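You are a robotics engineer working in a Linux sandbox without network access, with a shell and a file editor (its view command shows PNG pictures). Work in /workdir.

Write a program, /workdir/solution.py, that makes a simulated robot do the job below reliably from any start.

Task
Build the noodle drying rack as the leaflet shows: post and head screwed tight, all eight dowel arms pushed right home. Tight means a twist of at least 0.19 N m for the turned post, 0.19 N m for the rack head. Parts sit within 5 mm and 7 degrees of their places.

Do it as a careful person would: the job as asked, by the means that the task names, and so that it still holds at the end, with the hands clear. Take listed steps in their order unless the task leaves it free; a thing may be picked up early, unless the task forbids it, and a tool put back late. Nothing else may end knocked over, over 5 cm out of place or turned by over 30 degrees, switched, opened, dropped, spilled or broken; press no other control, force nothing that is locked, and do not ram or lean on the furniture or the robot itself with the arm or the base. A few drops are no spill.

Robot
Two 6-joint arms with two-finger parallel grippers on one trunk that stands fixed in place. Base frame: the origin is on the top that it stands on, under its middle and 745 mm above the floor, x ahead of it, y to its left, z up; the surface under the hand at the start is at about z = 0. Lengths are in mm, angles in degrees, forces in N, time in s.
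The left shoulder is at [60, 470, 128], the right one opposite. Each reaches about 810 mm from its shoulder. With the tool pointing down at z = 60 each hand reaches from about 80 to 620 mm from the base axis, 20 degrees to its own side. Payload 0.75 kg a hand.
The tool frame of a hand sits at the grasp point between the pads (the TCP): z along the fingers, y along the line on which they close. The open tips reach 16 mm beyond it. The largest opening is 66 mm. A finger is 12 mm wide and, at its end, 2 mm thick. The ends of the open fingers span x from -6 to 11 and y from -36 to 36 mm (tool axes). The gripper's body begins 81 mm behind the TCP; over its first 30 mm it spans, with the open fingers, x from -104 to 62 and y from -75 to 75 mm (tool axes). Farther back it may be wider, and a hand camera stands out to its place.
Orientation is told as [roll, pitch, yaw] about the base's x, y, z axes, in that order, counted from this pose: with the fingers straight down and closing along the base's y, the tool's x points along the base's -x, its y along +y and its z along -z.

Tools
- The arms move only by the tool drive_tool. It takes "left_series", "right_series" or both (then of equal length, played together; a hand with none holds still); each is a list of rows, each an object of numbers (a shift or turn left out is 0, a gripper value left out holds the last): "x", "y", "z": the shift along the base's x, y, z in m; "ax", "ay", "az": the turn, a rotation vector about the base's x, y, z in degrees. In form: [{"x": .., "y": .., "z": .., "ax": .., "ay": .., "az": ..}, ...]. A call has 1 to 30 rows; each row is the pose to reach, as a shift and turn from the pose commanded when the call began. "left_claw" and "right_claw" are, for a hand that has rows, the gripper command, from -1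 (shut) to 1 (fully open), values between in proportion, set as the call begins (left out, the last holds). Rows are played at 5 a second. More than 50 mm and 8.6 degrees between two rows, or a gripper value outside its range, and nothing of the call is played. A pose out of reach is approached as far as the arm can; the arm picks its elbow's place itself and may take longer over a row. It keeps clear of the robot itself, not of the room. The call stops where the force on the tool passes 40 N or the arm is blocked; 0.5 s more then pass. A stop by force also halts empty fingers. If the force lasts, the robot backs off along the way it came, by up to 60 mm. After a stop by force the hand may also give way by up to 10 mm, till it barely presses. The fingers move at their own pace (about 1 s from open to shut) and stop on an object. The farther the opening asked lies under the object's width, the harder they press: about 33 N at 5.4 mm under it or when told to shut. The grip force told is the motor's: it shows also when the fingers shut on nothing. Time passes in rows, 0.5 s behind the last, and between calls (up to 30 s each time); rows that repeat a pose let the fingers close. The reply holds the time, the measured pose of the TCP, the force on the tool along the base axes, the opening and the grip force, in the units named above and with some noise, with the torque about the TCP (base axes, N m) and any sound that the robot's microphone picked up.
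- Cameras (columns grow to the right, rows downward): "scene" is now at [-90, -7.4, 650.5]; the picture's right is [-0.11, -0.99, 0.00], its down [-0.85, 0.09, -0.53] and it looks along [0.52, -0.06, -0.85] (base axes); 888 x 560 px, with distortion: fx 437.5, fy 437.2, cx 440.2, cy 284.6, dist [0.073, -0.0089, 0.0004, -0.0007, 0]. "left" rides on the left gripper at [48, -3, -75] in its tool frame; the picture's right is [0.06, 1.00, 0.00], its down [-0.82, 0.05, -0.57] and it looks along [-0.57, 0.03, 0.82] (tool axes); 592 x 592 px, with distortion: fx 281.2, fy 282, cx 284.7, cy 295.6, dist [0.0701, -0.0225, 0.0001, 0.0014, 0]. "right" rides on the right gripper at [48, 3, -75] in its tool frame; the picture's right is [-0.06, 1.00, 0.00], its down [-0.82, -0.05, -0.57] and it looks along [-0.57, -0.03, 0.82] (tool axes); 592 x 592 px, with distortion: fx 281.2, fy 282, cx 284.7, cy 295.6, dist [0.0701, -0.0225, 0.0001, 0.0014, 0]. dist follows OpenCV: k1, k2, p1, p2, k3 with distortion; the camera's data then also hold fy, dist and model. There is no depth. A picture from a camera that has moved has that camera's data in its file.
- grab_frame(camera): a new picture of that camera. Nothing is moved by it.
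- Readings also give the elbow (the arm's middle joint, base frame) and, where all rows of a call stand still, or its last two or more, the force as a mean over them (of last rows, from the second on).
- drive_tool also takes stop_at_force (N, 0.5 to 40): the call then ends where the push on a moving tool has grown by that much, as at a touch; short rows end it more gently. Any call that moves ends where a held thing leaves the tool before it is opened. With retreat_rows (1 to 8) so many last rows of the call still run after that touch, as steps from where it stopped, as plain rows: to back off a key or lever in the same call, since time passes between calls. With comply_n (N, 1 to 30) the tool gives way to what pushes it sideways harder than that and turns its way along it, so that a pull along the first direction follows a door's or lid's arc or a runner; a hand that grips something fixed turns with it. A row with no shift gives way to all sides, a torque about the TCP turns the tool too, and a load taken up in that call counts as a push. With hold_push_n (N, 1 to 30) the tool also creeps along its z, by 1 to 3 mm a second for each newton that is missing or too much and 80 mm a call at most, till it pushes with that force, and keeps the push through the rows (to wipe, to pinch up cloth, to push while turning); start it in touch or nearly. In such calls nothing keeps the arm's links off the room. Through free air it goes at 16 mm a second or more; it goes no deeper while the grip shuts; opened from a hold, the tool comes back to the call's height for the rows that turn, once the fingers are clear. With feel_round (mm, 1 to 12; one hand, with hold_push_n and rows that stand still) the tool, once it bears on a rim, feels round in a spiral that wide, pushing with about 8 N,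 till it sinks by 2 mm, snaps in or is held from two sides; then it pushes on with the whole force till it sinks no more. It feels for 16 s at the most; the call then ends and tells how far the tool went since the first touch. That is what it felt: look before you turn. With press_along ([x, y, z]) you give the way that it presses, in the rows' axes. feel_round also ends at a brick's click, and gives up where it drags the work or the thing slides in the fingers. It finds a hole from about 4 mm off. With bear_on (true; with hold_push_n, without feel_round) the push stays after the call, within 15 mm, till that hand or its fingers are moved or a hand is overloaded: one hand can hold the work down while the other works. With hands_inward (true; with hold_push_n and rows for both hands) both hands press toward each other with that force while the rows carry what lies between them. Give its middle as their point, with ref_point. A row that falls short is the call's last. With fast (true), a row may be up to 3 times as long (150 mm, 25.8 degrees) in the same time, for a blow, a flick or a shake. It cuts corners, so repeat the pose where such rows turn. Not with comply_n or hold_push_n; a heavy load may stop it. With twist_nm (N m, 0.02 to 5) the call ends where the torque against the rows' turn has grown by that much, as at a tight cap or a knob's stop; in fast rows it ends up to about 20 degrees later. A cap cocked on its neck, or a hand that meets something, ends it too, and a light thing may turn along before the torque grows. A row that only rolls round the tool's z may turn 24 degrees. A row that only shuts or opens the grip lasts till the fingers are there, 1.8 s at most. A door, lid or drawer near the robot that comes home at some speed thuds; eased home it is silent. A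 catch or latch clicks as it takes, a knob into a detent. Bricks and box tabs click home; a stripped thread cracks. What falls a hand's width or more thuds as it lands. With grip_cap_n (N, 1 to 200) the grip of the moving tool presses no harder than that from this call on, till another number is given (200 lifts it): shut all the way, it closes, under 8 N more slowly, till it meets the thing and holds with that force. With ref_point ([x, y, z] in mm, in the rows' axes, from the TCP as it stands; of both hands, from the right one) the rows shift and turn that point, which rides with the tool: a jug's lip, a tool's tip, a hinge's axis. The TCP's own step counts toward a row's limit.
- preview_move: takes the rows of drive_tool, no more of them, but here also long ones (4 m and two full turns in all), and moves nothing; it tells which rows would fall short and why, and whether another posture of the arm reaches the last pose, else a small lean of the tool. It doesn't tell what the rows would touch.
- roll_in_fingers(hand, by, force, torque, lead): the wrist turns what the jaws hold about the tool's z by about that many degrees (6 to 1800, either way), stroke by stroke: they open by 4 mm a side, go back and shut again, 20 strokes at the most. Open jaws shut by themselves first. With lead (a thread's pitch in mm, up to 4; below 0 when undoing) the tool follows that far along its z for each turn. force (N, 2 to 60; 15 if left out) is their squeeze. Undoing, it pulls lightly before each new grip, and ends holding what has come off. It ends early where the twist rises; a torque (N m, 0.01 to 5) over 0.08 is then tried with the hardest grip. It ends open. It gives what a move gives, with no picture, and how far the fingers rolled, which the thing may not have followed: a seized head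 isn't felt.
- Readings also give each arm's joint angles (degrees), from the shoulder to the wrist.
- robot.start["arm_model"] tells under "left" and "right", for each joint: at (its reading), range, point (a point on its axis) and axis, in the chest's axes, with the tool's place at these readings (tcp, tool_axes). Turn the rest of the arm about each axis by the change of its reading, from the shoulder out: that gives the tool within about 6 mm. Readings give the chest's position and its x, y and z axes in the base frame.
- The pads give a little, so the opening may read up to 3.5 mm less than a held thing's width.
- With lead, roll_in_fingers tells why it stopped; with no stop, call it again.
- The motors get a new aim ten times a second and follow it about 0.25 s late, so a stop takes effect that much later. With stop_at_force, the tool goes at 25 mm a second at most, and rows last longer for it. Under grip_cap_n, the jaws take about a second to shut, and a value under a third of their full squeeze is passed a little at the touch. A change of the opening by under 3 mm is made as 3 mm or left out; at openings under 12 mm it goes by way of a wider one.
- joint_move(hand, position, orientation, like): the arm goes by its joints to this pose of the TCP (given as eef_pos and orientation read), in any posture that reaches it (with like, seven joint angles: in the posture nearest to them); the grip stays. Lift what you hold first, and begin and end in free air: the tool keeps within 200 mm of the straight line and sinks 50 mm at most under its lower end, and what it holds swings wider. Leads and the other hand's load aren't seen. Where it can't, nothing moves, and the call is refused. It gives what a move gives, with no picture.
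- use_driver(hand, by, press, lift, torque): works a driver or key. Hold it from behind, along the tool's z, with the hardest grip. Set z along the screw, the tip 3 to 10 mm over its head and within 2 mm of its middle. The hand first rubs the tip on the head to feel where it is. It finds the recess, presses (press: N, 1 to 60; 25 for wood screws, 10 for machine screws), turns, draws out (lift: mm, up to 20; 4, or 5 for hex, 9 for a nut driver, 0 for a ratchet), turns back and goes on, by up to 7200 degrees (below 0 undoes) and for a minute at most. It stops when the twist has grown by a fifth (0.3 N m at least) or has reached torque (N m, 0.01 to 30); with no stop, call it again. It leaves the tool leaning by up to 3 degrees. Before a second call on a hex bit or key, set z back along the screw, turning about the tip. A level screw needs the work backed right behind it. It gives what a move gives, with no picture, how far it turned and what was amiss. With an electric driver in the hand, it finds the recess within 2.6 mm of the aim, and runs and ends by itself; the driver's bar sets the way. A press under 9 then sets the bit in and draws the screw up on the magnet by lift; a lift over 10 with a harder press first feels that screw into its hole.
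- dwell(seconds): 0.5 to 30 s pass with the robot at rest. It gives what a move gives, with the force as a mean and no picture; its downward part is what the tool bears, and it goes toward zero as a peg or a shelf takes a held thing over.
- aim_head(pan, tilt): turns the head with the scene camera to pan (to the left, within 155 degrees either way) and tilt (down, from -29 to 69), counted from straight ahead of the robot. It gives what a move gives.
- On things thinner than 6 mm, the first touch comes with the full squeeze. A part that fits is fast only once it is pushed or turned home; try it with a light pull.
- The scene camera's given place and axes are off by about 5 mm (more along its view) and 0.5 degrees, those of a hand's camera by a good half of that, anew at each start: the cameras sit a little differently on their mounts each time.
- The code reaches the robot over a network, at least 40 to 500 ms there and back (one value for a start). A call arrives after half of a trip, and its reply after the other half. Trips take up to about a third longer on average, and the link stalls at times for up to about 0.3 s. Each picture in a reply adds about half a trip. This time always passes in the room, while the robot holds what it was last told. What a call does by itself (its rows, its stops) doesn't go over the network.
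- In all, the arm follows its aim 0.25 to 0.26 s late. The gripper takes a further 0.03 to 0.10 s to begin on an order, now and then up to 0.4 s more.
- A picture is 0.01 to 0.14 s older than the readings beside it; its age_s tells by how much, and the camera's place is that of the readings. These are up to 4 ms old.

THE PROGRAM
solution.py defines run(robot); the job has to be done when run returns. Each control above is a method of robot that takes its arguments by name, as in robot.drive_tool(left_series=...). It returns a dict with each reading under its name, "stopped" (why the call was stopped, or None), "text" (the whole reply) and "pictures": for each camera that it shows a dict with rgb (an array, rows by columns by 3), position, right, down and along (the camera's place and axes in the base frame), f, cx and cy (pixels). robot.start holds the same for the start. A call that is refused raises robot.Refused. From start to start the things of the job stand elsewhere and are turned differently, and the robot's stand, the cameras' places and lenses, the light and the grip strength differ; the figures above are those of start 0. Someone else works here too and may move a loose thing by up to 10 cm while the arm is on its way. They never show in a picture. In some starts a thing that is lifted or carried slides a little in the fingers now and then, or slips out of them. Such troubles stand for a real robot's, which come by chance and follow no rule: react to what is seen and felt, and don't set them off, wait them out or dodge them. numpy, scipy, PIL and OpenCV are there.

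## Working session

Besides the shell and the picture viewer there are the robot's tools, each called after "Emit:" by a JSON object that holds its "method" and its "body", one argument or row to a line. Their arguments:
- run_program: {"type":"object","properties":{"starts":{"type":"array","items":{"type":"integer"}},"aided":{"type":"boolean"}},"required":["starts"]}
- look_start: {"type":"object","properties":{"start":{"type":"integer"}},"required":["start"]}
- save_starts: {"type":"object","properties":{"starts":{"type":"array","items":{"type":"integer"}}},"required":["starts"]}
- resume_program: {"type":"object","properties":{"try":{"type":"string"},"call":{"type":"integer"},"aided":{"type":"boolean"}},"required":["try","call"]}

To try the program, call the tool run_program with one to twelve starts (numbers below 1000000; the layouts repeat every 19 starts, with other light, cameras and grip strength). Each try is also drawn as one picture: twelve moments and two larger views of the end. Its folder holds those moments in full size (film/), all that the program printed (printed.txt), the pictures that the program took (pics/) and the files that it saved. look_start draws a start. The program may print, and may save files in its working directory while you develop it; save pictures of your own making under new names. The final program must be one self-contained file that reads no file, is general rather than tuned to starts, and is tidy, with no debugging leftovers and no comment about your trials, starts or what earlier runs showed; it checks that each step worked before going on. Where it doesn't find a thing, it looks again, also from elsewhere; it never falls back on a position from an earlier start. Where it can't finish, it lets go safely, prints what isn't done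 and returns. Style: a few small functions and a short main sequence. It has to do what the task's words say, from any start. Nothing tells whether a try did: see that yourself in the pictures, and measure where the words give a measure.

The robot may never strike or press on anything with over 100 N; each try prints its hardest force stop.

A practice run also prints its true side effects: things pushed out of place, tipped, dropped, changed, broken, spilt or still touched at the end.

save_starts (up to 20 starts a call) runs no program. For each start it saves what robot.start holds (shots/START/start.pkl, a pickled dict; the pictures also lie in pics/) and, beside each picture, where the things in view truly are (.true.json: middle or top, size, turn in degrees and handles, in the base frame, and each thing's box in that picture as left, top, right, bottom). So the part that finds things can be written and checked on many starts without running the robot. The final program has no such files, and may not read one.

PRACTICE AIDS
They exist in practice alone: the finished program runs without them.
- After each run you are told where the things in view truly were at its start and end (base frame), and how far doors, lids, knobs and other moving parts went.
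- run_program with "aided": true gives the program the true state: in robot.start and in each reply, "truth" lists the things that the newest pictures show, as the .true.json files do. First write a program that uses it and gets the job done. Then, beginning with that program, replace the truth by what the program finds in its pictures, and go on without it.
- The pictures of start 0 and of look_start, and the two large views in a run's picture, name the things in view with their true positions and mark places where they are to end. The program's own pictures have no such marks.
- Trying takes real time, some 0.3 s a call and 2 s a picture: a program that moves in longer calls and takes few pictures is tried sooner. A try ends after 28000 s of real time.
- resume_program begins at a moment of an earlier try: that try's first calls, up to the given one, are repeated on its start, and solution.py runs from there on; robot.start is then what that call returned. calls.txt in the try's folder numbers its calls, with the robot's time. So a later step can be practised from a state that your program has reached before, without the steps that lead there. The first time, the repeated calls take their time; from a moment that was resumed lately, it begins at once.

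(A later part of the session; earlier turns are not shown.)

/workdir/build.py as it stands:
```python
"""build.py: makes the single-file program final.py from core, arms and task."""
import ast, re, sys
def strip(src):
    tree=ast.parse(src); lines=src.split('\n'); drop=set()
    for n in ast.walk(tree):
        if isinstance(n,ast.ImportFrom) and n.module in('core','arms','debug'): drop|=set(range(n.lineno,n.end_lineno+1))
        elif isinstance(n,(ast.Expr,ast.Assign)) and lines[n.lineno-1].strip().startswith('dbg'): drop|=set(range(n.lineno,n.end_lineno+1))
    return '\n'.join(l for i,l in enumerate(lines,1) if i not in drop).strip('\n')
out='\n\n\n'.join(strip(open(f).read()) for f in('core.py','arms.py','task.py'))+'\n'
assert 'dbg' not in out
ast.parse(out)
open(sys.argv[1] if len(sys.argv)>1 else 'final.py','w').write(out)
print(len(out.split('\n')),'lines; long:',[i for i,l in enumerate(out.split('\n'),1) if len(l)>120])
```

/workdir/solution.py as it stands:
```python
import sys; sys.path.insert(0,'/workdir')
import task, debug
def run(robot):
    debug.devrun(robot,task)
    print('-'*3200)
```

```bash
cd /workdir && python build.py solution.py && wc -l solution.py && cat solution.py | sed -n 1,420p
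```

```text
1434 lines; long: []
1433 solution.py
"""Builds the noodle drying rack: post onto the foot, head onto the post, eight dowels into the head.

Lengths are in mm and angles in degrees. A pose is a 4 x 4 matrix in the base frame.
"""
import cv2
import numpy as np
from numpy.linalg import inv, norm
from scipy.ndimage import gaussian_filter1d
from scipy.optimize import differential_evolution
from scipy.spatial import cKDTree
from scipy.spatial.transform import Rotation

X, Y, Z = np.eye(3)
DOWNWARD = np.diag([-1.0, 1.0, -1.0, 1.0])


class Trouble(Exception):
    """A step did not work."""


# ---------------------------------------------------------------- geometry

def unit(v):
    return v / np.maximum(norm(v, axis=-1, keepdims=True), 1e-9)


def motion(shift=(0, 0, 0), turn=(0, 0, 0)):
    """The pose made of a shift and a rotation vector."""
    pose = np.eye(4)
    pose[:3, :3] = cv2.Rodrigues(np.radians(np.array(turn, float)))[0]
    pose[:3, 3] = shift
    return pose


def swing(point, turn):
    """The motion that turns about a point."""
    return motion(point, turn) @ motion(-np.asarray(point, float))


def turn_of(pose):
    return Rotation.from_matrix(pose[:3, :3]).as_rotvec(degrees=True)


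def apply(pose, points):
    return np.asarray(points, float) @ pose[:3, :3].T + pose[:3, 3]


def from_axes(point, axes):
    pose = motion(point)
    u, _, v = np.linalg.svd(np.array(axes, float).T)
    pose[:3, :3] = u @ v
    return pose


def heading(angle):
    return np.array([np.cos(np.radians(angle)), np.sin(np.radians(angle)), 0.0])


def bearing(v):
    return np.degrees(np.arctan2(v[1], v[0]))


def wrap(angle, period=360):
    return (angle + period / 2) % period - period / 2


def hand_pose(point, facing, lean=0):
    """A tool pose whose camera looks toward the bearing `facing`, the fingers leaning that way too."""
    return motion(point, Z * facing) @ motion(turn=-Y * lean) @ DOWNWARD


def raised(pose, height):
    return motion(Z * height) @ pose


def backed(pose, distance):
    """A tool pose drawn back along the fingers."""
    return pose @ motion(-Z * distance)


def between(a, b, share):
    pose = motion(turn=turn_of(b @ inv(a)) * share) @ a
    pose[:3, 3] = a[:3, 3] + (b - a)[:3, 3] * share
    return pose


class Unknown:
    """Numbers to be fitted to pictures, each expected to be zero within its spread."""

    def __init__(self, spread):
        self.spread = np.array(spread, float)
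        self.value = np.zeros(len(spread))

    def motion(self):
        return motion(self.value[:3], self.value[3:])


# ---------------------------------------------------------------- shapes

RING = 72
HOLE_DEPTH = 22


def circle(radius, count):
    return np.array([heading(angle) for angle in np.arange(count) * 360 / count]) * radius


class Shape:
    """A turned part: its (radius, height) profile, and the sign of its wood's tint.

    Its mesh has a ring of points at each corner of the profile; its skin has points all over.
    """

    def __init__(self, name, tint, profile):
        self.name, self.tint = name, tint
        self.profile = np.array(profile, float)
        self.radius, self.length = self.profile.max(axis=0)
        self.mesh = np.concatenate([circle(r, RING) + Z * z for r, z in self.profile])
        closed = np.r_[self.profile, [[0, self.length]]]
        run = np.r_[0, np.cumsum(norm(np.diff(closed, axis=0), axis=1))]
        rings = zip(*[np.interp(np.arange(0, run[-1], 8), run, column) for column in closed.T])
        self.skin = np.concatenate([circle(r, int(r / 2) + 3) + Z * z for r, z in rings])


FOOT = Shape("foot", -1, [(94, 0), (95, 2), (95, 15), (60, 20)])
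POST = Shape("post", 1, [(24.5, 0), (26, 2), (26, 14), (15, 32), (15, 144), (19.2, 162), (19.2, 176)])
HEAD = Shape("head", -1, [(43.3, 0), (45, 2), (45, 29.7), (43.3, 31.8), (16, 32), (16, 52), (14, 54.6), (8, 55.3)])
DOWEL = Shape("dowel", 1, [(4.5, 0), (6, 3), (6, 147), (4.5, 150)])


class Part:
    """A shape at a place. The spread of its offset is given along and about its own axes."""

    def __init__(self, shape, pose, spread):
        self.shape, self.rough, self.views = shape, pose, []
        self.offset = Unknown(spread)
        self.unknowns = [self.offset]

    @property
    def pose(self):
        return self.rough @ self.offset.motion()

    def accept(self, spread):
        """Takes the pose as fitted for the expected one, give or take a new spread."""
        self.rough = self.rough @ self.offset.motion()
        self.offset.value[:], self.offset.spread[:] = 0, spread

    def at(self, height):
        return apply(self.pose, Z * height)

    @property
    def middle(self):
        return self.at(self.shape.length / 2)

    @property
    def axis(self):
        return self.pose[:3, 2]

    def outline(self, view):
        """Points of the silhouette, and the outward normals there in the picture."""
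        mesh = apply(self.pose, self.shape.mesh)
        local = apply(inv(view.pose), mesh)
        flat = (local[:, :2] / np.maximum(local[:, 2:], 1)).astype(np.float32)
        pixels = view.project(mesh)
        filled = np.zeros(view.tint.shape, np.uint8)
        sides = [np.zeros((0, 2), int)]
        for i in range(0, len(mesh) - RING, RING):
            if local[i:i + 2 * RING, 2].min() > 15:
                hull = i + cv2.convexHull(flat[i:i + 2 * RING], returnPoints=False).ravel()
                cv2.fillConvexPoly(filled, np.round(pixels[hull] * 16).astype(np.int32), 1, shift=4)
                sides.append(np.c_[hull, np.roll(hull, -1)])
        a, b = np.concatenate(sides).T
        run = np.r_[0, np.cumsum(norm(pixels[b] - pixels[a], axis=1))]
        marks = np.arange(1, run[-1], 3)
        k = np.searchsorted(run, marks) - 1
        step = mesh[b[k]] - mesh[a[k]]
        points = mesh[a[k]] + step * ((marks - run[k]) / (run[k + 1] - run[k]))[:, None]
        spots, normals = view.normals(points, step)
        keep = view.shows(spots) & (sample(filled.astype(np.float32), spots + 1.6 * normals) < 0.3)
        return points[keep], normals[keep]

    def contrast(self, view):
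        """A picture in which the part is bright and its surroundings are about zero."""
        return np.clip(view.tint * self.shape.tint, -0.03, 0.22)


class Mounted(Part):
    """A part whose pose is counted from that of the part that carries it."""

    def __init__(self, shape, carrier, pose, spread):
        super().__init__(shape, pose, spread)
        self.carrier = carrier
        self.unknowns += carrier.unknowns

    @property
    def pose(self):
        return self.carrier.pose @ self.rough @ self.offset.motion()


class Held(Part):
    """The part in the fingers of the hand that took the view, slid and swung so far. A dowel's end may be hidden."""

    def __init__(self, view, slide, turn, target):
        pose = motion(turn=Y * turn) @ view.arm.held @ motion(Z * slide)
        super().__init__(view.arm.load, pose, [5, 1, 4, 1.5, 6, 1.5])
        self.view, self.target = view, target
        self.unknowns.append(view.play)

    @property
    def pose(self):
        return self.view.tool @ self.offset.motion() @ self.rough

    def outline(self, view):
        points, normals = super().outline(view)
        bare = (norm((points - self.target.middle)[:, :2], axis=1) > HEAD.radius + 3) | (self.shape is not DOWEL)
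        return points[bare], normals[bare]


def mouth(k):
    """The mouth of a head's hole k in the head's own axes: z points out of the hole and x down."""
    return motion(turn=Z * 45 * k) @ motion([45, 0, 16], Y * 90)


class Spoke(Mounted):
    """The dowel in a head's hole k, `short` of home by so much. It droops a little, and its inner end is hidden."""

    def __init__(self, head, k, short=0):
        super().__init__(DOWEL, head, mouth(k) @ motion(-Z * HOLE_DEPTH, Y * 3.2), [0.3, 0.3, 8, 1.5, 0.4, 0.01])
        self.offset.value[2] = short

    def outline(self, view):
        points, normals = super().outline(view)
        bare = apply(inv(self.pose), points)[:, 2] > HOLE_DEPTH + 4
        return points[bare], normals[bare]


class Holes:
    """Some of a head's eight level holes."""

    def __init__(self, head, numbers):
        self.head, self.numbers, self.offset, self.unknowns = head, numbers, head.offset, head.unknowns

    @property
    def pose(self):
        return self.head.pose

    def outline(self, view):
        ring = circle(1, 24)
        mouths = [self.pose @ mouth(k) for k in self.numbers]
        mouths = [m for m in mouths if unit((view.pose - m)[:3, 3]) @ m[:3, 2] > 0.4]
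        points = np.reshape([apply(m, ring * 6.1 - Z * 2.8) for m in mouths], (-1, 3))
        tangents = np.reshape([np.cross(ring, Z) @ m[:3, :3].T for m in mouths], (-1, 3))
        spots, normals = view.normals(points, tangents)
        return points[view.shows(spots)], normals[view.shows(spots)]

    def contrast(self, view):
        return -0.3 * view.light


# ---------------------------------------------------------------- pictures

SHADE = 3  # Edges lower than this above the table blend with their shadows.
GLARE = 245  # Pixels brighter than this have lost their colour, and take that of their surroundings.


def sample(image, spots):
    """The image's values at an array of (column, row) spots."""
    if spots.size == 0:
        return np.zeros(spots.shape[:-1] + image.shape[2:])
    grid = spots.reshape(len(spots), -1, 2).astype(np.float32)
    values = cv2.remap(image, grid, None, cv2.INTER_LINEAR, borderMode=cv2.BORDER_REPLICATE)
    return values.reshape(spots.shape[:-1] + image.shape[2:])


def camera_pose(picture):
    return from_axes(picture["position"], [picture["right"], picture["down"], picture["along"]])


class View:
    """A picture. Its tint is below zero on red wood, above zero on pale wood and near zero elsewhere."""

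    def __init__(self, picture, mount, arm=None):
        self.rgb = picture["rgb"].astype(np.float32)
        log = np.log(cv2.GaussianBlur(self.rgb, (0, 0), 1.0) + 6)
        tint = 2 * log[..., 1] - log[..., 0] - log[..., 2]
        filled = cv2.morphologyEx(tint, cv2.MORPH_CLOSE, cv2.getStructuringElement(cv2.MORPH_ELLIPSE, (15, 15)))
        self.tint = np.where(self.rgb[..., 1] > GLARE, filled, tint) - np.median(tint)
        self.light = log.mean(axis=2)
        self.focal = np.array([picture["f"], picture["fy"]])
        self.centre = np.array([picture["cx"], picture["cy"]])
        self.dist = picture["dist"]
        self.told, self.mount, self.arm = camera_pose(picture), mount, arm
        self.unknowns = [mount]
        if arm:
            self.joints = arm.solve(self.told @ inv(arm.camera), arm.joints)[0]
            self.width = arm.width
            self.play = Unknown([1, 1, 1, 0.25, 0.25, 0.25])
            self.unknowns = [*arm.unknowns, self.play]

    @property
    def tool(self):
        return self.arm.true_pose(self.joints) @ self.play.motion()

    @property
    def pose(self):
        return (self.tool @ self.arm.camera if self.arm else self.told) @ self.mount.motion()

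    def project(self, points):
        local = apply(inv(self.pose), points)
        x, y = np.moveaxis(np.clip(local[..., :2] / np.maximum(local[..., 2:], 1), -3, 3), -1, 0)
        k1, k2, p1, p2, k3 = self.dist
        r2 = np.minimum(x * x + y * y, 2.6)
        gain = 1 + r2 * (k1 + r2 * (k2 + r2 * k3))
        bent = [x * gain + 2 * p1 * x * y + p2 * (r2 + 2 * x * x), y * gain + 2 * p2 * x * y + p1 * (r2 + 2 * y * y)]
        return np.stack(bent, axis=-1) * self.focal + self.centre

    def normals(self, points, tangents):
        spots = self.project(points)
        along = unit(self.project(points + 0.05 * unit(tangents)) - spots)
        return spots, along[:, ::-1] * [1, -1]

    def past_fingers(self, points):
        """Which of the points the hand's own fingers do not hide."""
        if not self.arm:
            return np.ones(len(points), bool)
        eye, local = (inv(self.tool) @ self.pose)[:3, 3], apply(inv(self.tool), points)
        share = (eye[0] + 3) / np.maximum(eye[0] - local[:, 0], 1e-6)
        crossing = eye + (local - eye) * share[:, None]
        return (share > 1) | (crossing[:, 2] > 22) | (np.abs(crossing[:, 1]) < self.width / 2)

    def shows(self, spots, margin=5):
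        return ((spots > margin) & (spots < np.array(self.tint.shape[::-1]) - 1 - margin)).all(axis=-1)


def find_edges(view, part, spots, normals, reach):
    """How many pixels along each normal the part truly ends; NaN where no edge shows."""
    def across(image, offsets):
        line = spots[:, None] + offsets[..., None] * normals[:, None]
        return sum(sample(image, line + k * normals[:, None, ::-1] * [1, -1]) for k in (-1.5, 0, 1.5)) / 3

    rows = np.arange(len(spots))
    wide = np.arange(-reach - 4, reach + 4.1, 0.5)
    drop = -8 * gaussian_filter1d(across(part.contrast(view), wide[None]), 2.5, axis=1, order=1)[:, 7:-7]
    wide = wide[7:-7]
    k = (drop * (1 - 0.3 * (wide / wide[-1]) ** 2)).argmax(axis=1)
    near = np.arange(-4, 4.1, 0.5)
    slope = norm(gaussian_filter1d(across(view.rgb, wide[k, None] + near), 1.3, axis=1, order=1), axis=2)
    peaks = (slope >= np.roll(slope, 1, axis=1)) & (slope >= np.roll(slope, -1, axis=1))
    j = (peaks * slope * np.exp(-near ** 2 / 12))[:, 2:-2].argmax(axis=1) + 2
    a, b, c = slope[rows, j - 1], slope[rows, j], slope[rows, j + 1]
    found = (drop[rows, k] > 0.045) & (k > 0) & (k < len(wide) - 1) & (b >= np.maximum(a, c))
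    return np.where(found, wide[k] + near[j] + 0.25 * (a - c) / np.minimum(a - 2 * b + c, -1e-6), np.nan)


def measure(view, part, reach):
    """The part's outline points, their normals and how far the picture's edges lie from them."""
    points, normals = part.outline(view)
    seen = view.past_fingers(points)
    points, normals = points[seen], normals[seen]
    if len(points) == 0:
        return points, normals, np.zeros(0)
    return points, normals, find_edges(view, part, view.project(points), normals, reach)


def support(view, part):
    """The share of the part's outline that the picture bears out."""
    points, _, gaps = measure(view, part, 3)
    return (np.abs(gaps) < np.where(points[:, 2] > SHADE, 1.2, 3.5)).sum() / max(len(gaps), 30)


def sensitivity(thing, columns, count):
    """How a view or part shifts and turns in the base frame with each of the unknowns."""
    matrix, back = np.zeros((6, count)), inv(thing.pose)
    for unknown in thing.unknowns:
        for i, column in enumerate(columns.get(unknown, [])):
            unknown.value[i] += 1e-3
            change = thing.pose @ back
            unknown.value[i] -= 1e-3
            matrix[:, column] = np.r_[change[:3, 3], change[2, 1], change[0, 2], change[1, 0]] / 1e-3
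    return matrix


def fit(views, parts, also=(), reaches=(12, 7, 4, 3, 2)):
    """Moves the parts, and changes the unknowns in `also`, till the outlines lie on the pictures' edges."""
    unknowns = list(dict.fromkeys([part.offset for part in parts] + list(also)))
    ends = np.cumsum([len(u.value) for u in unknowns])
    columns = {u: np.arange(end - len(u.value), end) for u, end in zip(unknowns, ends)}
    stiffness = np.concatenate([u.spread for u in unknowns]) ** -2.0
    for reach in reaches:
        moves = {thing: sensitivity(thing, columns, ends[-1]) for thing in [*views, *parts]}
        slopes, gaps = [], []
        for view in views:
            for part in parts:
                points, normals, gap = measure(view, part, reach)
                found = ~np.isnan(gap) & (points[:, 2] > SHADE)
                points, normals = points[found], normals[found]
                shifted = view.project(points + 0.01 * np.eye(3)[:, None]) - view.project(points)
                pull = (shifted * normals).sum(axis=2).T / 0.01
                slopes.append(np.c_[pull, np.cross(points, pull)] @ (moves[part] - moves[view]))
                gaps.append(gap[found])
        slopes, gaps = np.concatenate(slopes), np.concatenate(gaps)
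        value = np.concatenate([u.value for u in unknowns])
        step = np.zeros(len(value))
        for scale in np.array([3, 2, 1.4, 1, 1]) * reach / 4:
            weighted = slopes.T / (1 + ((gaps - slopes @ step) / scale) ** 2) ** 2
            step = np.linalg.solve(weighted @ slopes + np.diag(stiffness), weighted @ gaps - stiffness * value)
        for unknown in unknowns:
            unknown.value += step[columns[unknown]]


# ---------------------------------------------------------------- finding things

YELLOW = 0.45
CELL = 2.5
TABLE = np.stack(np.meshgrid(np.arange(-80, 720, CELL), np.arange(-640, 660, CELL), indexing="ij"), axis=-1)


def standing(shape, point):
    return Part(shape, motion([point[0], point[1], 0]), [15, 15, 0.3, 0.2, 0.2, 0.01])
```

```bash
cd /workdir && sed -n 420,900p solution.py
```

```text
def lying(shape, middle, angle):
    """A part on its side, its own x pointing down and its top toward the bearing `angle`."""
    droop = 2.4 if shape is POST else 0
    pose = motion(middle, Z * angle) @ motion(turn=Y * (90 + droop)) @ motion(-Z * shape.length / 2)
    return Part(shape, pose, [1, 15, 15, 8, 0.5, 0.01])


def footprint(shape, angle):
    """A filter that answers 1 to the shape seen from above: upright, or lying along `angle`."""
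    grid = np.stack(np.meshgrid(*[np.arange(-46, 47) * CELL] * 2, indexing="ij"), axis=-1)
    if angle is None:
        inside = norm(grid, axis=2) < shape.radius
    else:
        along, aside = grid @ heading(angle)[:2] + shape.length / 2, grid @ heading(angle + 90)[:2]
        inside = np.abs(aside) < np.interp(along, *shape.profile.T[::-1], left=0, right=0)
    rim = (cv2.dilate(inside.astype(np.uint8), cv2.getStructuringElement(cv2.MORPH_ELLIPSE, (11, 11))) > 0) & ~inside
    return (inside / inside.sum() - rim / rim.sum()).astype(np.float32)


def candidates(view, shape, height, angles, count):
    """The likeliest (point, angle) pairs for a shape whose widest part is `height` above the table."""
    ground = np.dstack([TABLE, np.full(TABLE.shape[:2], height)])
    spots = view.project(ground)
    tint = sample(view.tint, spots) * shape.tint * view.shows(spots, 0)
    yellow = cv2.dilate(tint * shape.tint, np.ones((7, 7))) > YELLOW
    wood = (np.clip((tint - 0.04) / 0.08, 0, 1) * ~yellow).astype(np.float32)
    answers = np.array([cv2.filter2D(wood, -1, footprint(shape, angle)) for angle in angles])
    best = answers.max(axis=0)
    for _ in range(count):
        i, j = np.unravel_index(best.argmax(), best.shape)
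        if best[i, j] < 0.3:
            return
        angle = angles[answers[:, i, j].argmax()]
        yield ground[i, j], angle
        apart = TABLE - TABLE[i, j]
        along = heading(angle or 0)[:2]
        apart = apart - np.clip(apart @ along, -60, 60)[..., None] * along * (angle is not None)
        best[norm(apart, axis=2) < shape.radius + 8] = 0


def find(view, shape, upright, height, count):
    """The parts of this shape that the picture shows on the table, the clearest first."""
    angles = [None] if upright else np.arange(0, 360, 10) if shape is POST else np.arange(0, 180, 5)
    found = []
    for point, angle in candidates(view, shape, height, angles, count):
        options = [standing(shape, point)] if upright else [lying(shape, point, angle)]
        if shape is POST and not upright:
            options.append(lying(shape, point, angle + 180))
        for part in options:
            fit([view], [part], reaches=(10, 7, 4, 3, 2) if view.arm else (6, 4, 3, 2))
            part.views.append(view)
            part.support = support(view, part) * view.shows(view.project(apply(part.pose, shape.mesh))).mean()
        found.append(max(options, key=lambda part: part.support))
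    return sorted([part for part in found if part.support > 0.45], key=lambda part: -part.support)


def clutter(view):
    """Points that enclose the yellow bag, if one stands on the table."""
    yellow = cv2.morphologyEx((view.tint > YELLOW).astype(np.uint8), cv2.MORPH_OPEN, np.ones((5, 5)))
    hull = np.zeros(yellow.shape, np.float32)
    for contour in cv2.findContours(cv2.dilate(yellow, np.ones((7, 7))), cv2.RETR_EXTERNAL, cv2.CHAIN_APPROX_SIMPLE)[0]:
        cv2.fillConvexPoly(hull, cv2.convexHull(contour), 1)
    columns = np.insert(TABLE[::4, ::4].reshape(-1, 1, 2), 2, 0, axis=2) + Z * np.arange(10, 180, 15)[:, None]
    spots = view.project(columns[:, 2:-1])
    return columns[(sample(hull, spots) * view.shows(spots, 0)).mean(axis=1) > 0.9].reshape(-1, 3)


# ---------------------------------------------------------------- arms

JOINTS = [0, 1, 3, 4, 5, 6]
OPEN = 66.0
WRIST = 200.0
FRICTION = np.array([0.1, 0.55, 0.18, 0.05, 0.1, 0.1])
STIFFNESS = np.array([1.3, 5.5, 4.0, 1.05, 1.6, 0.17])
# Balls (x, y, z, radius) in the tool's axes that enclose the gripper's body and the wrist with a margin.
BODY = np.array([[0, y, -85, 35] for y in (-55, -28, 0, 28, 55)] + [[-80, 0, -98, 42], [-40, 0, -112, 30]]
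                + [[46, 0, -85, 28], [0, 0, -125, 42], [0, 0, -160, 42], [0, 0, -200, 48]], float)
FINGER = np.array([[2, 0, 10, 4], [2, 1, -5, 6], [0, 4, -22, 11], [0, 9, -48, 20]], float)
MAST = np.concatenate([circle(24, 12) + Z * z for z in range(0, 600, 12)])


class Arm:
    """One arm. Its true pose is its reading corrected by offsets of its joints and base, fitted to pictures.

    The joints are soft: `lag` is how far they come to rest from their command in free air,
    and `sense` tells the way each of them moved last. `load` is the shape that it holds, `held`
    its pose in the tool's axes and `source` the pose to which it can be put back.
    """

    def __init__(self, robot, name):
        self.robot, self.name = robot, name
        self.side = 1 if name == "left" else -1
        model, chest = robot.start["arm_model"][name], np.array(robot.start["chest position"])
        self.zero = np.array(model["at"])[JOINTS]
        self.limits = (np.array(model["range"])[JOINTS] + [3, -3]).T
        self.pivots = np.array(model["point"])[JOINTS] + chest
        self.axes = unit(np.array(model["axis"])[JOINTS])
        self.zero_pose = from_axes(model["tcp"] + chest, model["tool_axes"])
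        self.camera = inv(self.zero_pose) @ camera_pose(robot.start["pictures"][name])
        self.offsets = Unknown([2.5, 0.7, 0.7, 2.5, 2.5, 2.5])
        self.base = Unknown([5, 5, 2.5, 0.2, 0.2, 0.01])
        self.mount = Unknown([2.5, 2.5, 2.5, 0.4, 0.4, 0.4])
        self.unknowns = [self.offsets, self.base, self.mount]
        self.sense, self.lag = np.zeros(6), np.zeros(6)
        self.load, self.held, self.source = None, None, None
        self.obstacles, self.way_out, self.parked = cKDTree(MAST), [], False
        self.read(robot.start)
        self.command = self.joints

    def read(self, reply):
        told = motion(reply[self.name + "_eef_pos"])
        told[:3, :3] = Rotation.from_euler("xyz", reply[self.name + "_orientation"], degrees=True).as_matrix()
        self.joints = self.solve(told @ DOWNWARD, np.array(reply[self.name + "_joint angles"])[JOINTS])[0]
        self.width = reply[self.name + "_width"]
        self.twist = told[:3, 2] @ reply[self.name + "_torque"]

    def links(self, joints):
        poses = [np.eye(4)]
        for pivot, axis, angle in zip(self.pivots, self.axes, joints - self.zero):
            poses.append(poses[-1] @ swing(pivot, axis * angle))
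        return np.array(poses[1:])

    def forward(self, joints):
        return self.links(joints)[-1] @ self.zero_pose

    def stand(self):
        return motion(self.pivots[0]) @ self.base.motion() @ motion(-self.pivots[0])

    def true_pose(self, joints):
        return self.stand() @ self.forward(joints + self.offsets.value)

    @property
    def pose(self):
        return self.true_pose(self.joints)

    def toward(self, point):
        """The level way from the shoulder to a point."""
        return (point - self.pivots[0]) * [1, 1, 0]

    def slopes(self, joints):
        """The tool's pose, and how it shifts and turns per radian of each joint."""
        links = self.links(joints)
        pose = links[-1] @ self.zero_pose
        axes = np.einsum("nij,nj->ni", links[:, :3, :3], self.axes)
        pivots = np.einsum("nij,nj->ni", links[:, :3, :3], self.pivots) + links[:, :3, 3]
        return pose, np.c_[np.cross(axes, pose[:3, 3] - pivots), WRIST * axes]

    def solve(self, goal, joints, limits=(-360, 360)):
        """The joint angles for a pose, found from nearby ones, and by how much they miss it."""
        for _ in range(40):
            pose, slopes = self.slopes(joints)
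            miss = np.r_[(goal - pose)[:3, 3], WRIST * np.radians(turn_of(goal @ inv(pose)))]
            if norm(miss) < 0.03:
                break
            step = np.degrees(np.linalg.solve(slopes @ slopes.T + 100 * np.eye(6), slopes @ miss))
            joints = np.clip(joints + step * min(1, 25 / np.abs(step).max()), *limits)
        return joints, norm(miss)

    def motors(self, goal, near):
        """The motor angles for a true pose and their miss. The last joint may stop a little short."""
        offsets, slack = self.offsets.value, np.array([[-10], [10]]) * np.eye(6)[5]
        joints, miss = self.solve(inv(self.stand()) @ goal, near + offsets, self.limits + slack + offsets)
        return np.clip(joints - offsets, *self.limits), miss

    def posture(self, goal):
        """The motor angles for a true pose, with the elbow up and the wrist unflipped; None if out of reach."""
        waist = -bearing(self.toward(apply(goal, -Z * WRIST))) * self.side
        roll = wrap(bearing(-goal[:3, 0]) - bearing(self.toward(goal[:3, 3]))) * self.side
        for forearm in (0, 80, -80):
            joints, miss = self.motors(goal, np.array([waist, 10, 90, forearm, 70, wrap(roll)]))
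            if miss < 1 and joints[2] > 28 and joints[4] > 15:
                return joints
        return None

    def ease(self, goal):
        """How well a pose suits the arm: its room to the joints' ends, the arm's own base and the robot's mast."""
        joints = self.posture(goal)
        if joints is None:
            return -100
        centres, radii = apply(goal, BODY[:, :3]), BODY[:, 3]
        return min(25, np.abs(joints - self.limits).min(), joints[4] - 20,
                   (norm(self.toward(centres), axis=1) - radii).min() / 2 - 40,
                   (norm(centres[:, :2], axis=1) - radii).min() / 2 - 20)

    def room(self, joints, opening, load=None, held=None):
        """How far the forearm, the hand and a load in it are from the table and from all that is to be avoided."""
        links = self.stand() @ self.links(joints + self.offsets.value)
        tool = links[-1] @ self.zero_pose
        forearm = np.linspace(apply(tool, -Z * WRIST), apply(links[2], self.pivots[2]), 8)
        body = np.r_[np.c_[apply(tool, BODY[:, :3]), BODY[:, 3]], np.c_[forearm, [45] * 8]]
        fingers = np.concatenate([(FINGER + [0, opening / 2, 0, 0]) * [1, side, 1, 1] for side in (-1, 1)])
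        balls = [body, np.c_[apply(tool, fingers[:, :3]), fingers[:, 3]]]
        if load:
            balls.append(np.c_[apply(tool @ held, load.skin), [4] * len(load.skin)])
        balls = np.concatenate(balls)
        return min((self.obstacles.query(balls[:, :3])[0] - balls[:, 3]).min(), (body[:, 2] - body[:, 3]).min())

    def within_reach(self, goal):
        """The pose itself or, if it is too far, the same leaned outward."""
        across = heading(bearing(self.toward(goal[:3, 3])) - 90)
        for lean in range(0, 46, 5):
            pose = swing(goal[:3, 3], across * lean) @ goal
            if self.posture(pose) is not None:
                return pose
        return goal

    def line(self, goal, step=20, count=None):
        """The motor angles along a straight line to a true pose."""
        now, path = self.pose, [self.joints]
        count = count or int(max(norm((goal - now)[:3, 3]) / step, norm(turn_of(goal @ inv(now))) / 6) + 1)
        for i in range(count):
            path.append(self.motors(between(now, goal, (i + 1) / count), path[-1])[0])
        return np.array(path[1:])

    def bend(self, force):
        """How far the joints must be aimed beyond a thing to push it with this force."""
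        return self.slopes(self.joints)[1][:, :3] @ force / 1000 / STIFFNESS

    def commands(self, path):
        """The angles to command, in short steps, so that the motors follow a path in spite of lag and friction."""
        commands = [self.command]
        for last, joints in zip([self.joints, *path], path):
            self.sense = np.clip(self.sense + (joints - last) / 0.15, -1, 1)
            end = joints + self.lag + FRICTION * self.sense
            while True:
                rest = end - commands[-1]
                rate = np.radians(rest) @ self.slopes(commands[-1])[1]
                steps = np.ceil(max(norm(rate[:3]) / 30, norm(rate[3:]) / 22, np.abs(rest).max() / 7, 1))
                commands.append(commands[-1] + rest / steps)
                if steps == 1:
                    break
        return commands[1:]

    def rows(self, commands, opening=None):
        """This arm's arguments of drive_tool."""
        start, self.command, self.parked = self.forward(self.command), commands[-1], False
        poses = map(self.forward, commands)
        steps = [np.r_[(pose - start)[:3, 3] / 1000, turn_of(pose @ inv(start))] for pose in poses]
        rows = {self.name + "_series": [dict(zip(("x", "y", "z", "ax", "ay", "az"), s.tolist())) for s in steps]}
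        if opening is not None:
            rows[self.name + "_claw"] = 2 * opening / OPEN - 1
        return rows

    def call(self, control, **arguments):
        """Uses one of the robot's controls, and tells why it stopped early, if it did."""
        reply = getattr(self.robot, control)(**arguments)
        for arm in (self, self.other):
            arm.read(reply)
            if reply["stopped"] and arm.name + "_series" in arguments:
                arm.command = arm.joints + arm.lag
        for arm in (self, self.other):
            if arm.load and arm.width < 4:
                lost, arm.load = arm.load, None
                raise Trouble(f"the {lost.name} slipped out of the {arm.name} hand")
        return reply["stopped"]

    def learn_lag(self):
        self.lag = self.command - self.joints - FRICTION * self.sense

    def confirm(self):
        """Makes the robot's commanded pose the very one that is kept here."""
        pose = self.forward(self.command)
        angles = Rotation.from_matrix((pose @ DOWNWARD)[:3, :3]).as_euler("xyz", degrees=True)
        self.call("joint_move", hand=self.name, position=pose[:3, 3].tolist(), orientation=angles.tolist(),
                  like=np.insert(self.joints, 2, 0).tolist())
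        self.learn_lag()

    def roll(self, by, step, **options):
        """Turns the last joint alone, clockwise as seen from behind the hand."""
        axis = self.forward(self.command)[:3, 2]
        turns = np.linspace(0, by, int(np.ceil(abs(by) / step)) + 1)[1:, None] * axis
        self.command = self.command + np.eye(6)[5] * by * np.sign(self.axes[5] @ self.zero_pose[:3, 2])
        options[self.name + "_series"] = [dict(zip(("ax", "ay", "az"), turn.tolist())) for turn in turns]
        return self.call("drive_tool", **options)

    def grip(self, opening):
        drive({self: [self.command]}, opening)

    def press(self, goal, force=(0, 0, 0)):
        """Aims at a true pose in touch with something, and beyond it so as to push with a force."""
        drive({self: self.commands(self.line(goal, 4) + self.bend(force))})

    def move(self, goal, step=20):
        """Moves straight through free air."""
        drive({self: self.commands(self.line(goal, step))})
        self.learn_lag()

    def settle(self, goal, within=2.0, point=(0, 0, 0)):
        """Moves to a true pose and corrects until the tool's `point` is that near to its place."""
        for i in range(6):
            miss = norm(apply(goal, point) - apply(self.pose, point))
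            if miss < within and norm((goal - self.pose)[:3, 2]) < 0.008 * within + 0.01:
                break
            self.move(goal if miss > 5 else between(self.pose, goal, 0.8), 20 if miss > 90 else 6)
        if norm(apply(goal, point) - apply(self.pose, point)) > within + 5:
            raise Trouble(f"the {self.name} hand does not get to its place")

    def route(self, goal, opening):
        """The postures by which to go to a pose: directly or, if something is in the way, round it."""
        def room(postures):
            corners = [self.joints, *postures]
            legs = [np.linspace(a, b, int(np.abs(b - a).max() / 3) + 2) for a, b in zip(corners, corners[1:])]
            return min(self.room(joints, opening, self.load, self.held) for joints in np.concatenate(legs))

        end = self.posture(goal)
        if end is None:
            raise Trouble(f"the {self.name} hand cannot reach {goal[:3, 3].round()}")
        enough = min(25, *[self.room(joints, opening, self.load, self.held) - 3 for joints in (self.joints, end)])
        shifts = [motion(shift) for shift in (Z * 100, Y * self.side * 100, Z * 160 + Y * self.side * 60)]
        detours = [[shift @ pose for pose in poses] for shift in shifts
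                   for poses in ([goal], [self.pose], [self.pose, goal])]
        routes = []
        for detour in [[], *detours]:
            postures = [*map(self.posture, detour), end]
            if all(joints is not None for joints in postures):
                routes.append((room(postures), postures))
                if routes[-1][0] >= enough:
                    break
        return max(routes, key=lambda route: route[0])[1]

    def travel(self, goal, opening=None):
        """Moves joint by joint through free air."""
        drive({self: self.commands(self.route(self.within_reach(goal), opening or self.width))}, opening)
        self.confirm()

    def enter(self, goal, opening=None):
        """Travels to a pose from which a tight place is entered, and by which it will be left."""
        self.travel(goal, opening)
        self.way_out = [self.within_reach(goal)]

    def leave(self):
        while self.way_out:
            self.move(self.way_out.pop())

    def let_go(self, opening):
        self.load = self.source = None
        self.grip(opening)

    def park(self):
        if not self.parked:
            self.leave()
            self.travel(hand_pose([270, self.side * 560, 330], -self.side * 60))
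            self.parked = True

    def look(self):
        return View(self.robot.grab_frame(camera=self.name)["pictures"][self.name], self.mount, self)


def drive(commands, opening=None):
    """Plays the joint commands of one arm, or of both together."""
    count = max(map(len, commands.values()))
    for chunk in np.array_split(np.arange(count), count // 30 + 1):
        arguments = {}
        for arm, series in commands.items():
            arguments.update(arm.rows([series[min(i, len(series) - 1)] for i in chunk], opening))
        stopped = arm.call("drive_tool", **arguments)
        if stopped:
            raise Trouble(f"a move was stopped: {stopped}")


def aim(arm, views, parts):
    """Finds roughly the offsets of an arm's waist and wrist: those by which its views show wood where the parts are."""
    def mismatch(angles):
        arm.offsets.value[[0, 3, 4, 5]] = angles
        return -sum(sample(wood, view.project(points)).sum() for view, points, wood in targets)

    targets = []
    for tint in (-1, 1):
        skin = np.concatenate([np.zeros((0, 3))] + [apply(part.pose, part.shape.skin[::5])
                                                    for part in parts if part.shape.tint == tint])
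        for view in views:
            seen = view.past_fingers(skin) & view.shows(view.project(skin), 25)
            targets.append((view, skin[seen], cv2.GaussianBlur(np.clip(view.tint * tint, 0, 0.12), (0, 0), 4)))
    bounds = [(-5, 5), (-12, 12), (-12, 12), (-12, 12)]
    mismatch(differential_evolution(mismatch, bounds, maxiter=20, popsize=12, seed=0, polish=False).x)


# ---------------------------------------------------------------- the workplace

SEAT = {FOOT: 0, POST: 26, HEAD: 201.5}
VIEWPOINTS = [(220, 240, 200, -90, 0), (170, 280, 160, -20, -10), (300, 270, 180, -160, 5), (320, 60, 200, 150, 0),
              (230, 20, 170, 70, 5), (200, 150, 200, 40, -15), (140, 120, 150, -30, 20)]


class Rack:
    """The foot and what a picture shows on it: the post, the head, and the dowels by their hole's number."""

    def __init__(self, view, foot, seated):
        self.foot, self.parts, self.spokes = foot, [foot], {}
        post, head = (Mounted(shape, foot, motion(Z * SEAT[shape]), [0.5, 0.5, 0.1, 0.3, 0.3, 5]) if shape in seated
                      else Mounted(shape, foot, motion(Z * (SEAT[shape] + 2)), [0.7, 0.7, 3, 0.3, 0.3, 5])
                      for shape in (POST, HEAD))
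        for part in (post, head):
            fit([view], [foot, part], reaches=(5, 3, 2))
            part.accept([0.5, 0.5, 0.3, 0.3, 0.3, 5])
        if support(view, head) > 0.35:
            self.parts += [post, head]
            self.find_turn(view)
            self.find_spokes([view])
        elif support(view, post) > 0.45:
            self.parts += [post]

    @property
    def top(self):
        return self.parts[-1]

    def paleness(self, view):
        """How much pale wood the picture shows where a dowel would stand out of the head, for each degree."""
        points = self.top.at(10) + circle(1, 360)[:, None] * np.arange(120, 160, 5)[:, None]
        return np.clip(sample(view.tint, view.project(points)), 0, 0.15).mean(axis=1)

    def find_turn(self, view):
        """Finds the head's turn from its dark holes and pale dowels."""
        head, rays = self.top, circle(1, 360)
        rim = sample(view.light, view.project(head.at(16) + rays[:, None] * 44)).ravel()
        facing = rays @ unit(view.pose[:3, 3] - head.at(16)) > 0.3
        dark = np.clip(gaussian_filter1d(rim, 15, mode="wrap") - rim, 0, None) * facing
        signs = (4 * self.paleness(view) + dark).reshape(8, 45).sum(axis=0)
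        first = gaussian_filter1d(signs, 2, mode="wrap").argmax()
        head.rough = head.rough @ motion(turn=Z * (first - bearing(head.pose[:3, 0])))

    def find_spokes(self, views):
        """Finds which holes have a dowel, and how far in each of these is."""
        pale, self.spokes = np.mean([self.paleness(view) for view in views], axis=0), {}
        for k in range(8):
            if pale[round(bearing(self.socket(k)[:3, 2]))] > 0.05:
                guesses = [Spoke(self.top, k, short) for short in (0, 8, 16)]
                for spoke in guesses:
                    fit(views, [spoke], reaches=(7, 5, 3, 2))
                    spoke.support = np.mean([support(view, spoke) for view in views])
                best = max(guesses, key=lambda spoke: spoke.support)
                if best.support > 0.35:
                    self.spokes[k] = best
        fit(views, self.features(), [view.play for view in views if view.arm], reaches=(4, 3, 2, 2))

    def solids(self):
        return [*self.parts, *self.spokes.values()]

    def features(self):
        """All that there is to see of the rack."""
        empty = [k for k in range(8) if k not in self.spokes]
        return self.solids() + [Holes(self.top, empty)] * (self.top.shape is HEAD)

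    def socket(self, k):
        return self.top.pose @ mouth(k)

    def is_home(self, k):
        """Whether hole k and the one opposite have their dowels right home."""
        gaps = [self.spokes[i].offset.value[2] if i in self.spokes else np.inf for i in (k, (k + 4) % 8)]
        return sum(gaps) < 3.7 and max(gaps) < 2.6


def loose(view, shape):
    """The feet, posts or heads that seem to stand or lie on the table, the clearest first."""
    parts = find(view, shape, shape is not POST, {FOOT: 12, POST: 23, HEAD: 22}[shape], 6)
    return [part for part in parts if part.support > (0.45 if shape is FOOT else 0.6)]


def loose_dowels(view, known):
    """The dowels that lie on their rests or on the table, and are not mere likenesses of known parts."""
    def axis(part, count):
        return view.project(np.linspace(part.at(0), part.at(part.shape.length), count))

    dowels = []
    for dowel in find(view, DOWEL, False, 20, 18):
        apart = [np.median(norm(axis(dowel, 9)[:, None] - axis(part, 60), axis=2).min(axis=1))
                 for part in known + dowels]
        if dowel.support > 0.55 and min(apart, default=np.inf) > 6:
            dowels.append(dowel)
    return dowels


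def loose_parts(view, known=()):
    """The foot, post, head and dowels on the table, besides the known parts."""
    shapes = [shape for shape in (FOOT, POST, HEAD) if shape not in [part.shape for part in known]]
    parts = [part for shape in shapes for part in loose(view, shape)[:1]]
    return parts + loose_dowels(view, [*known, *parts])
```

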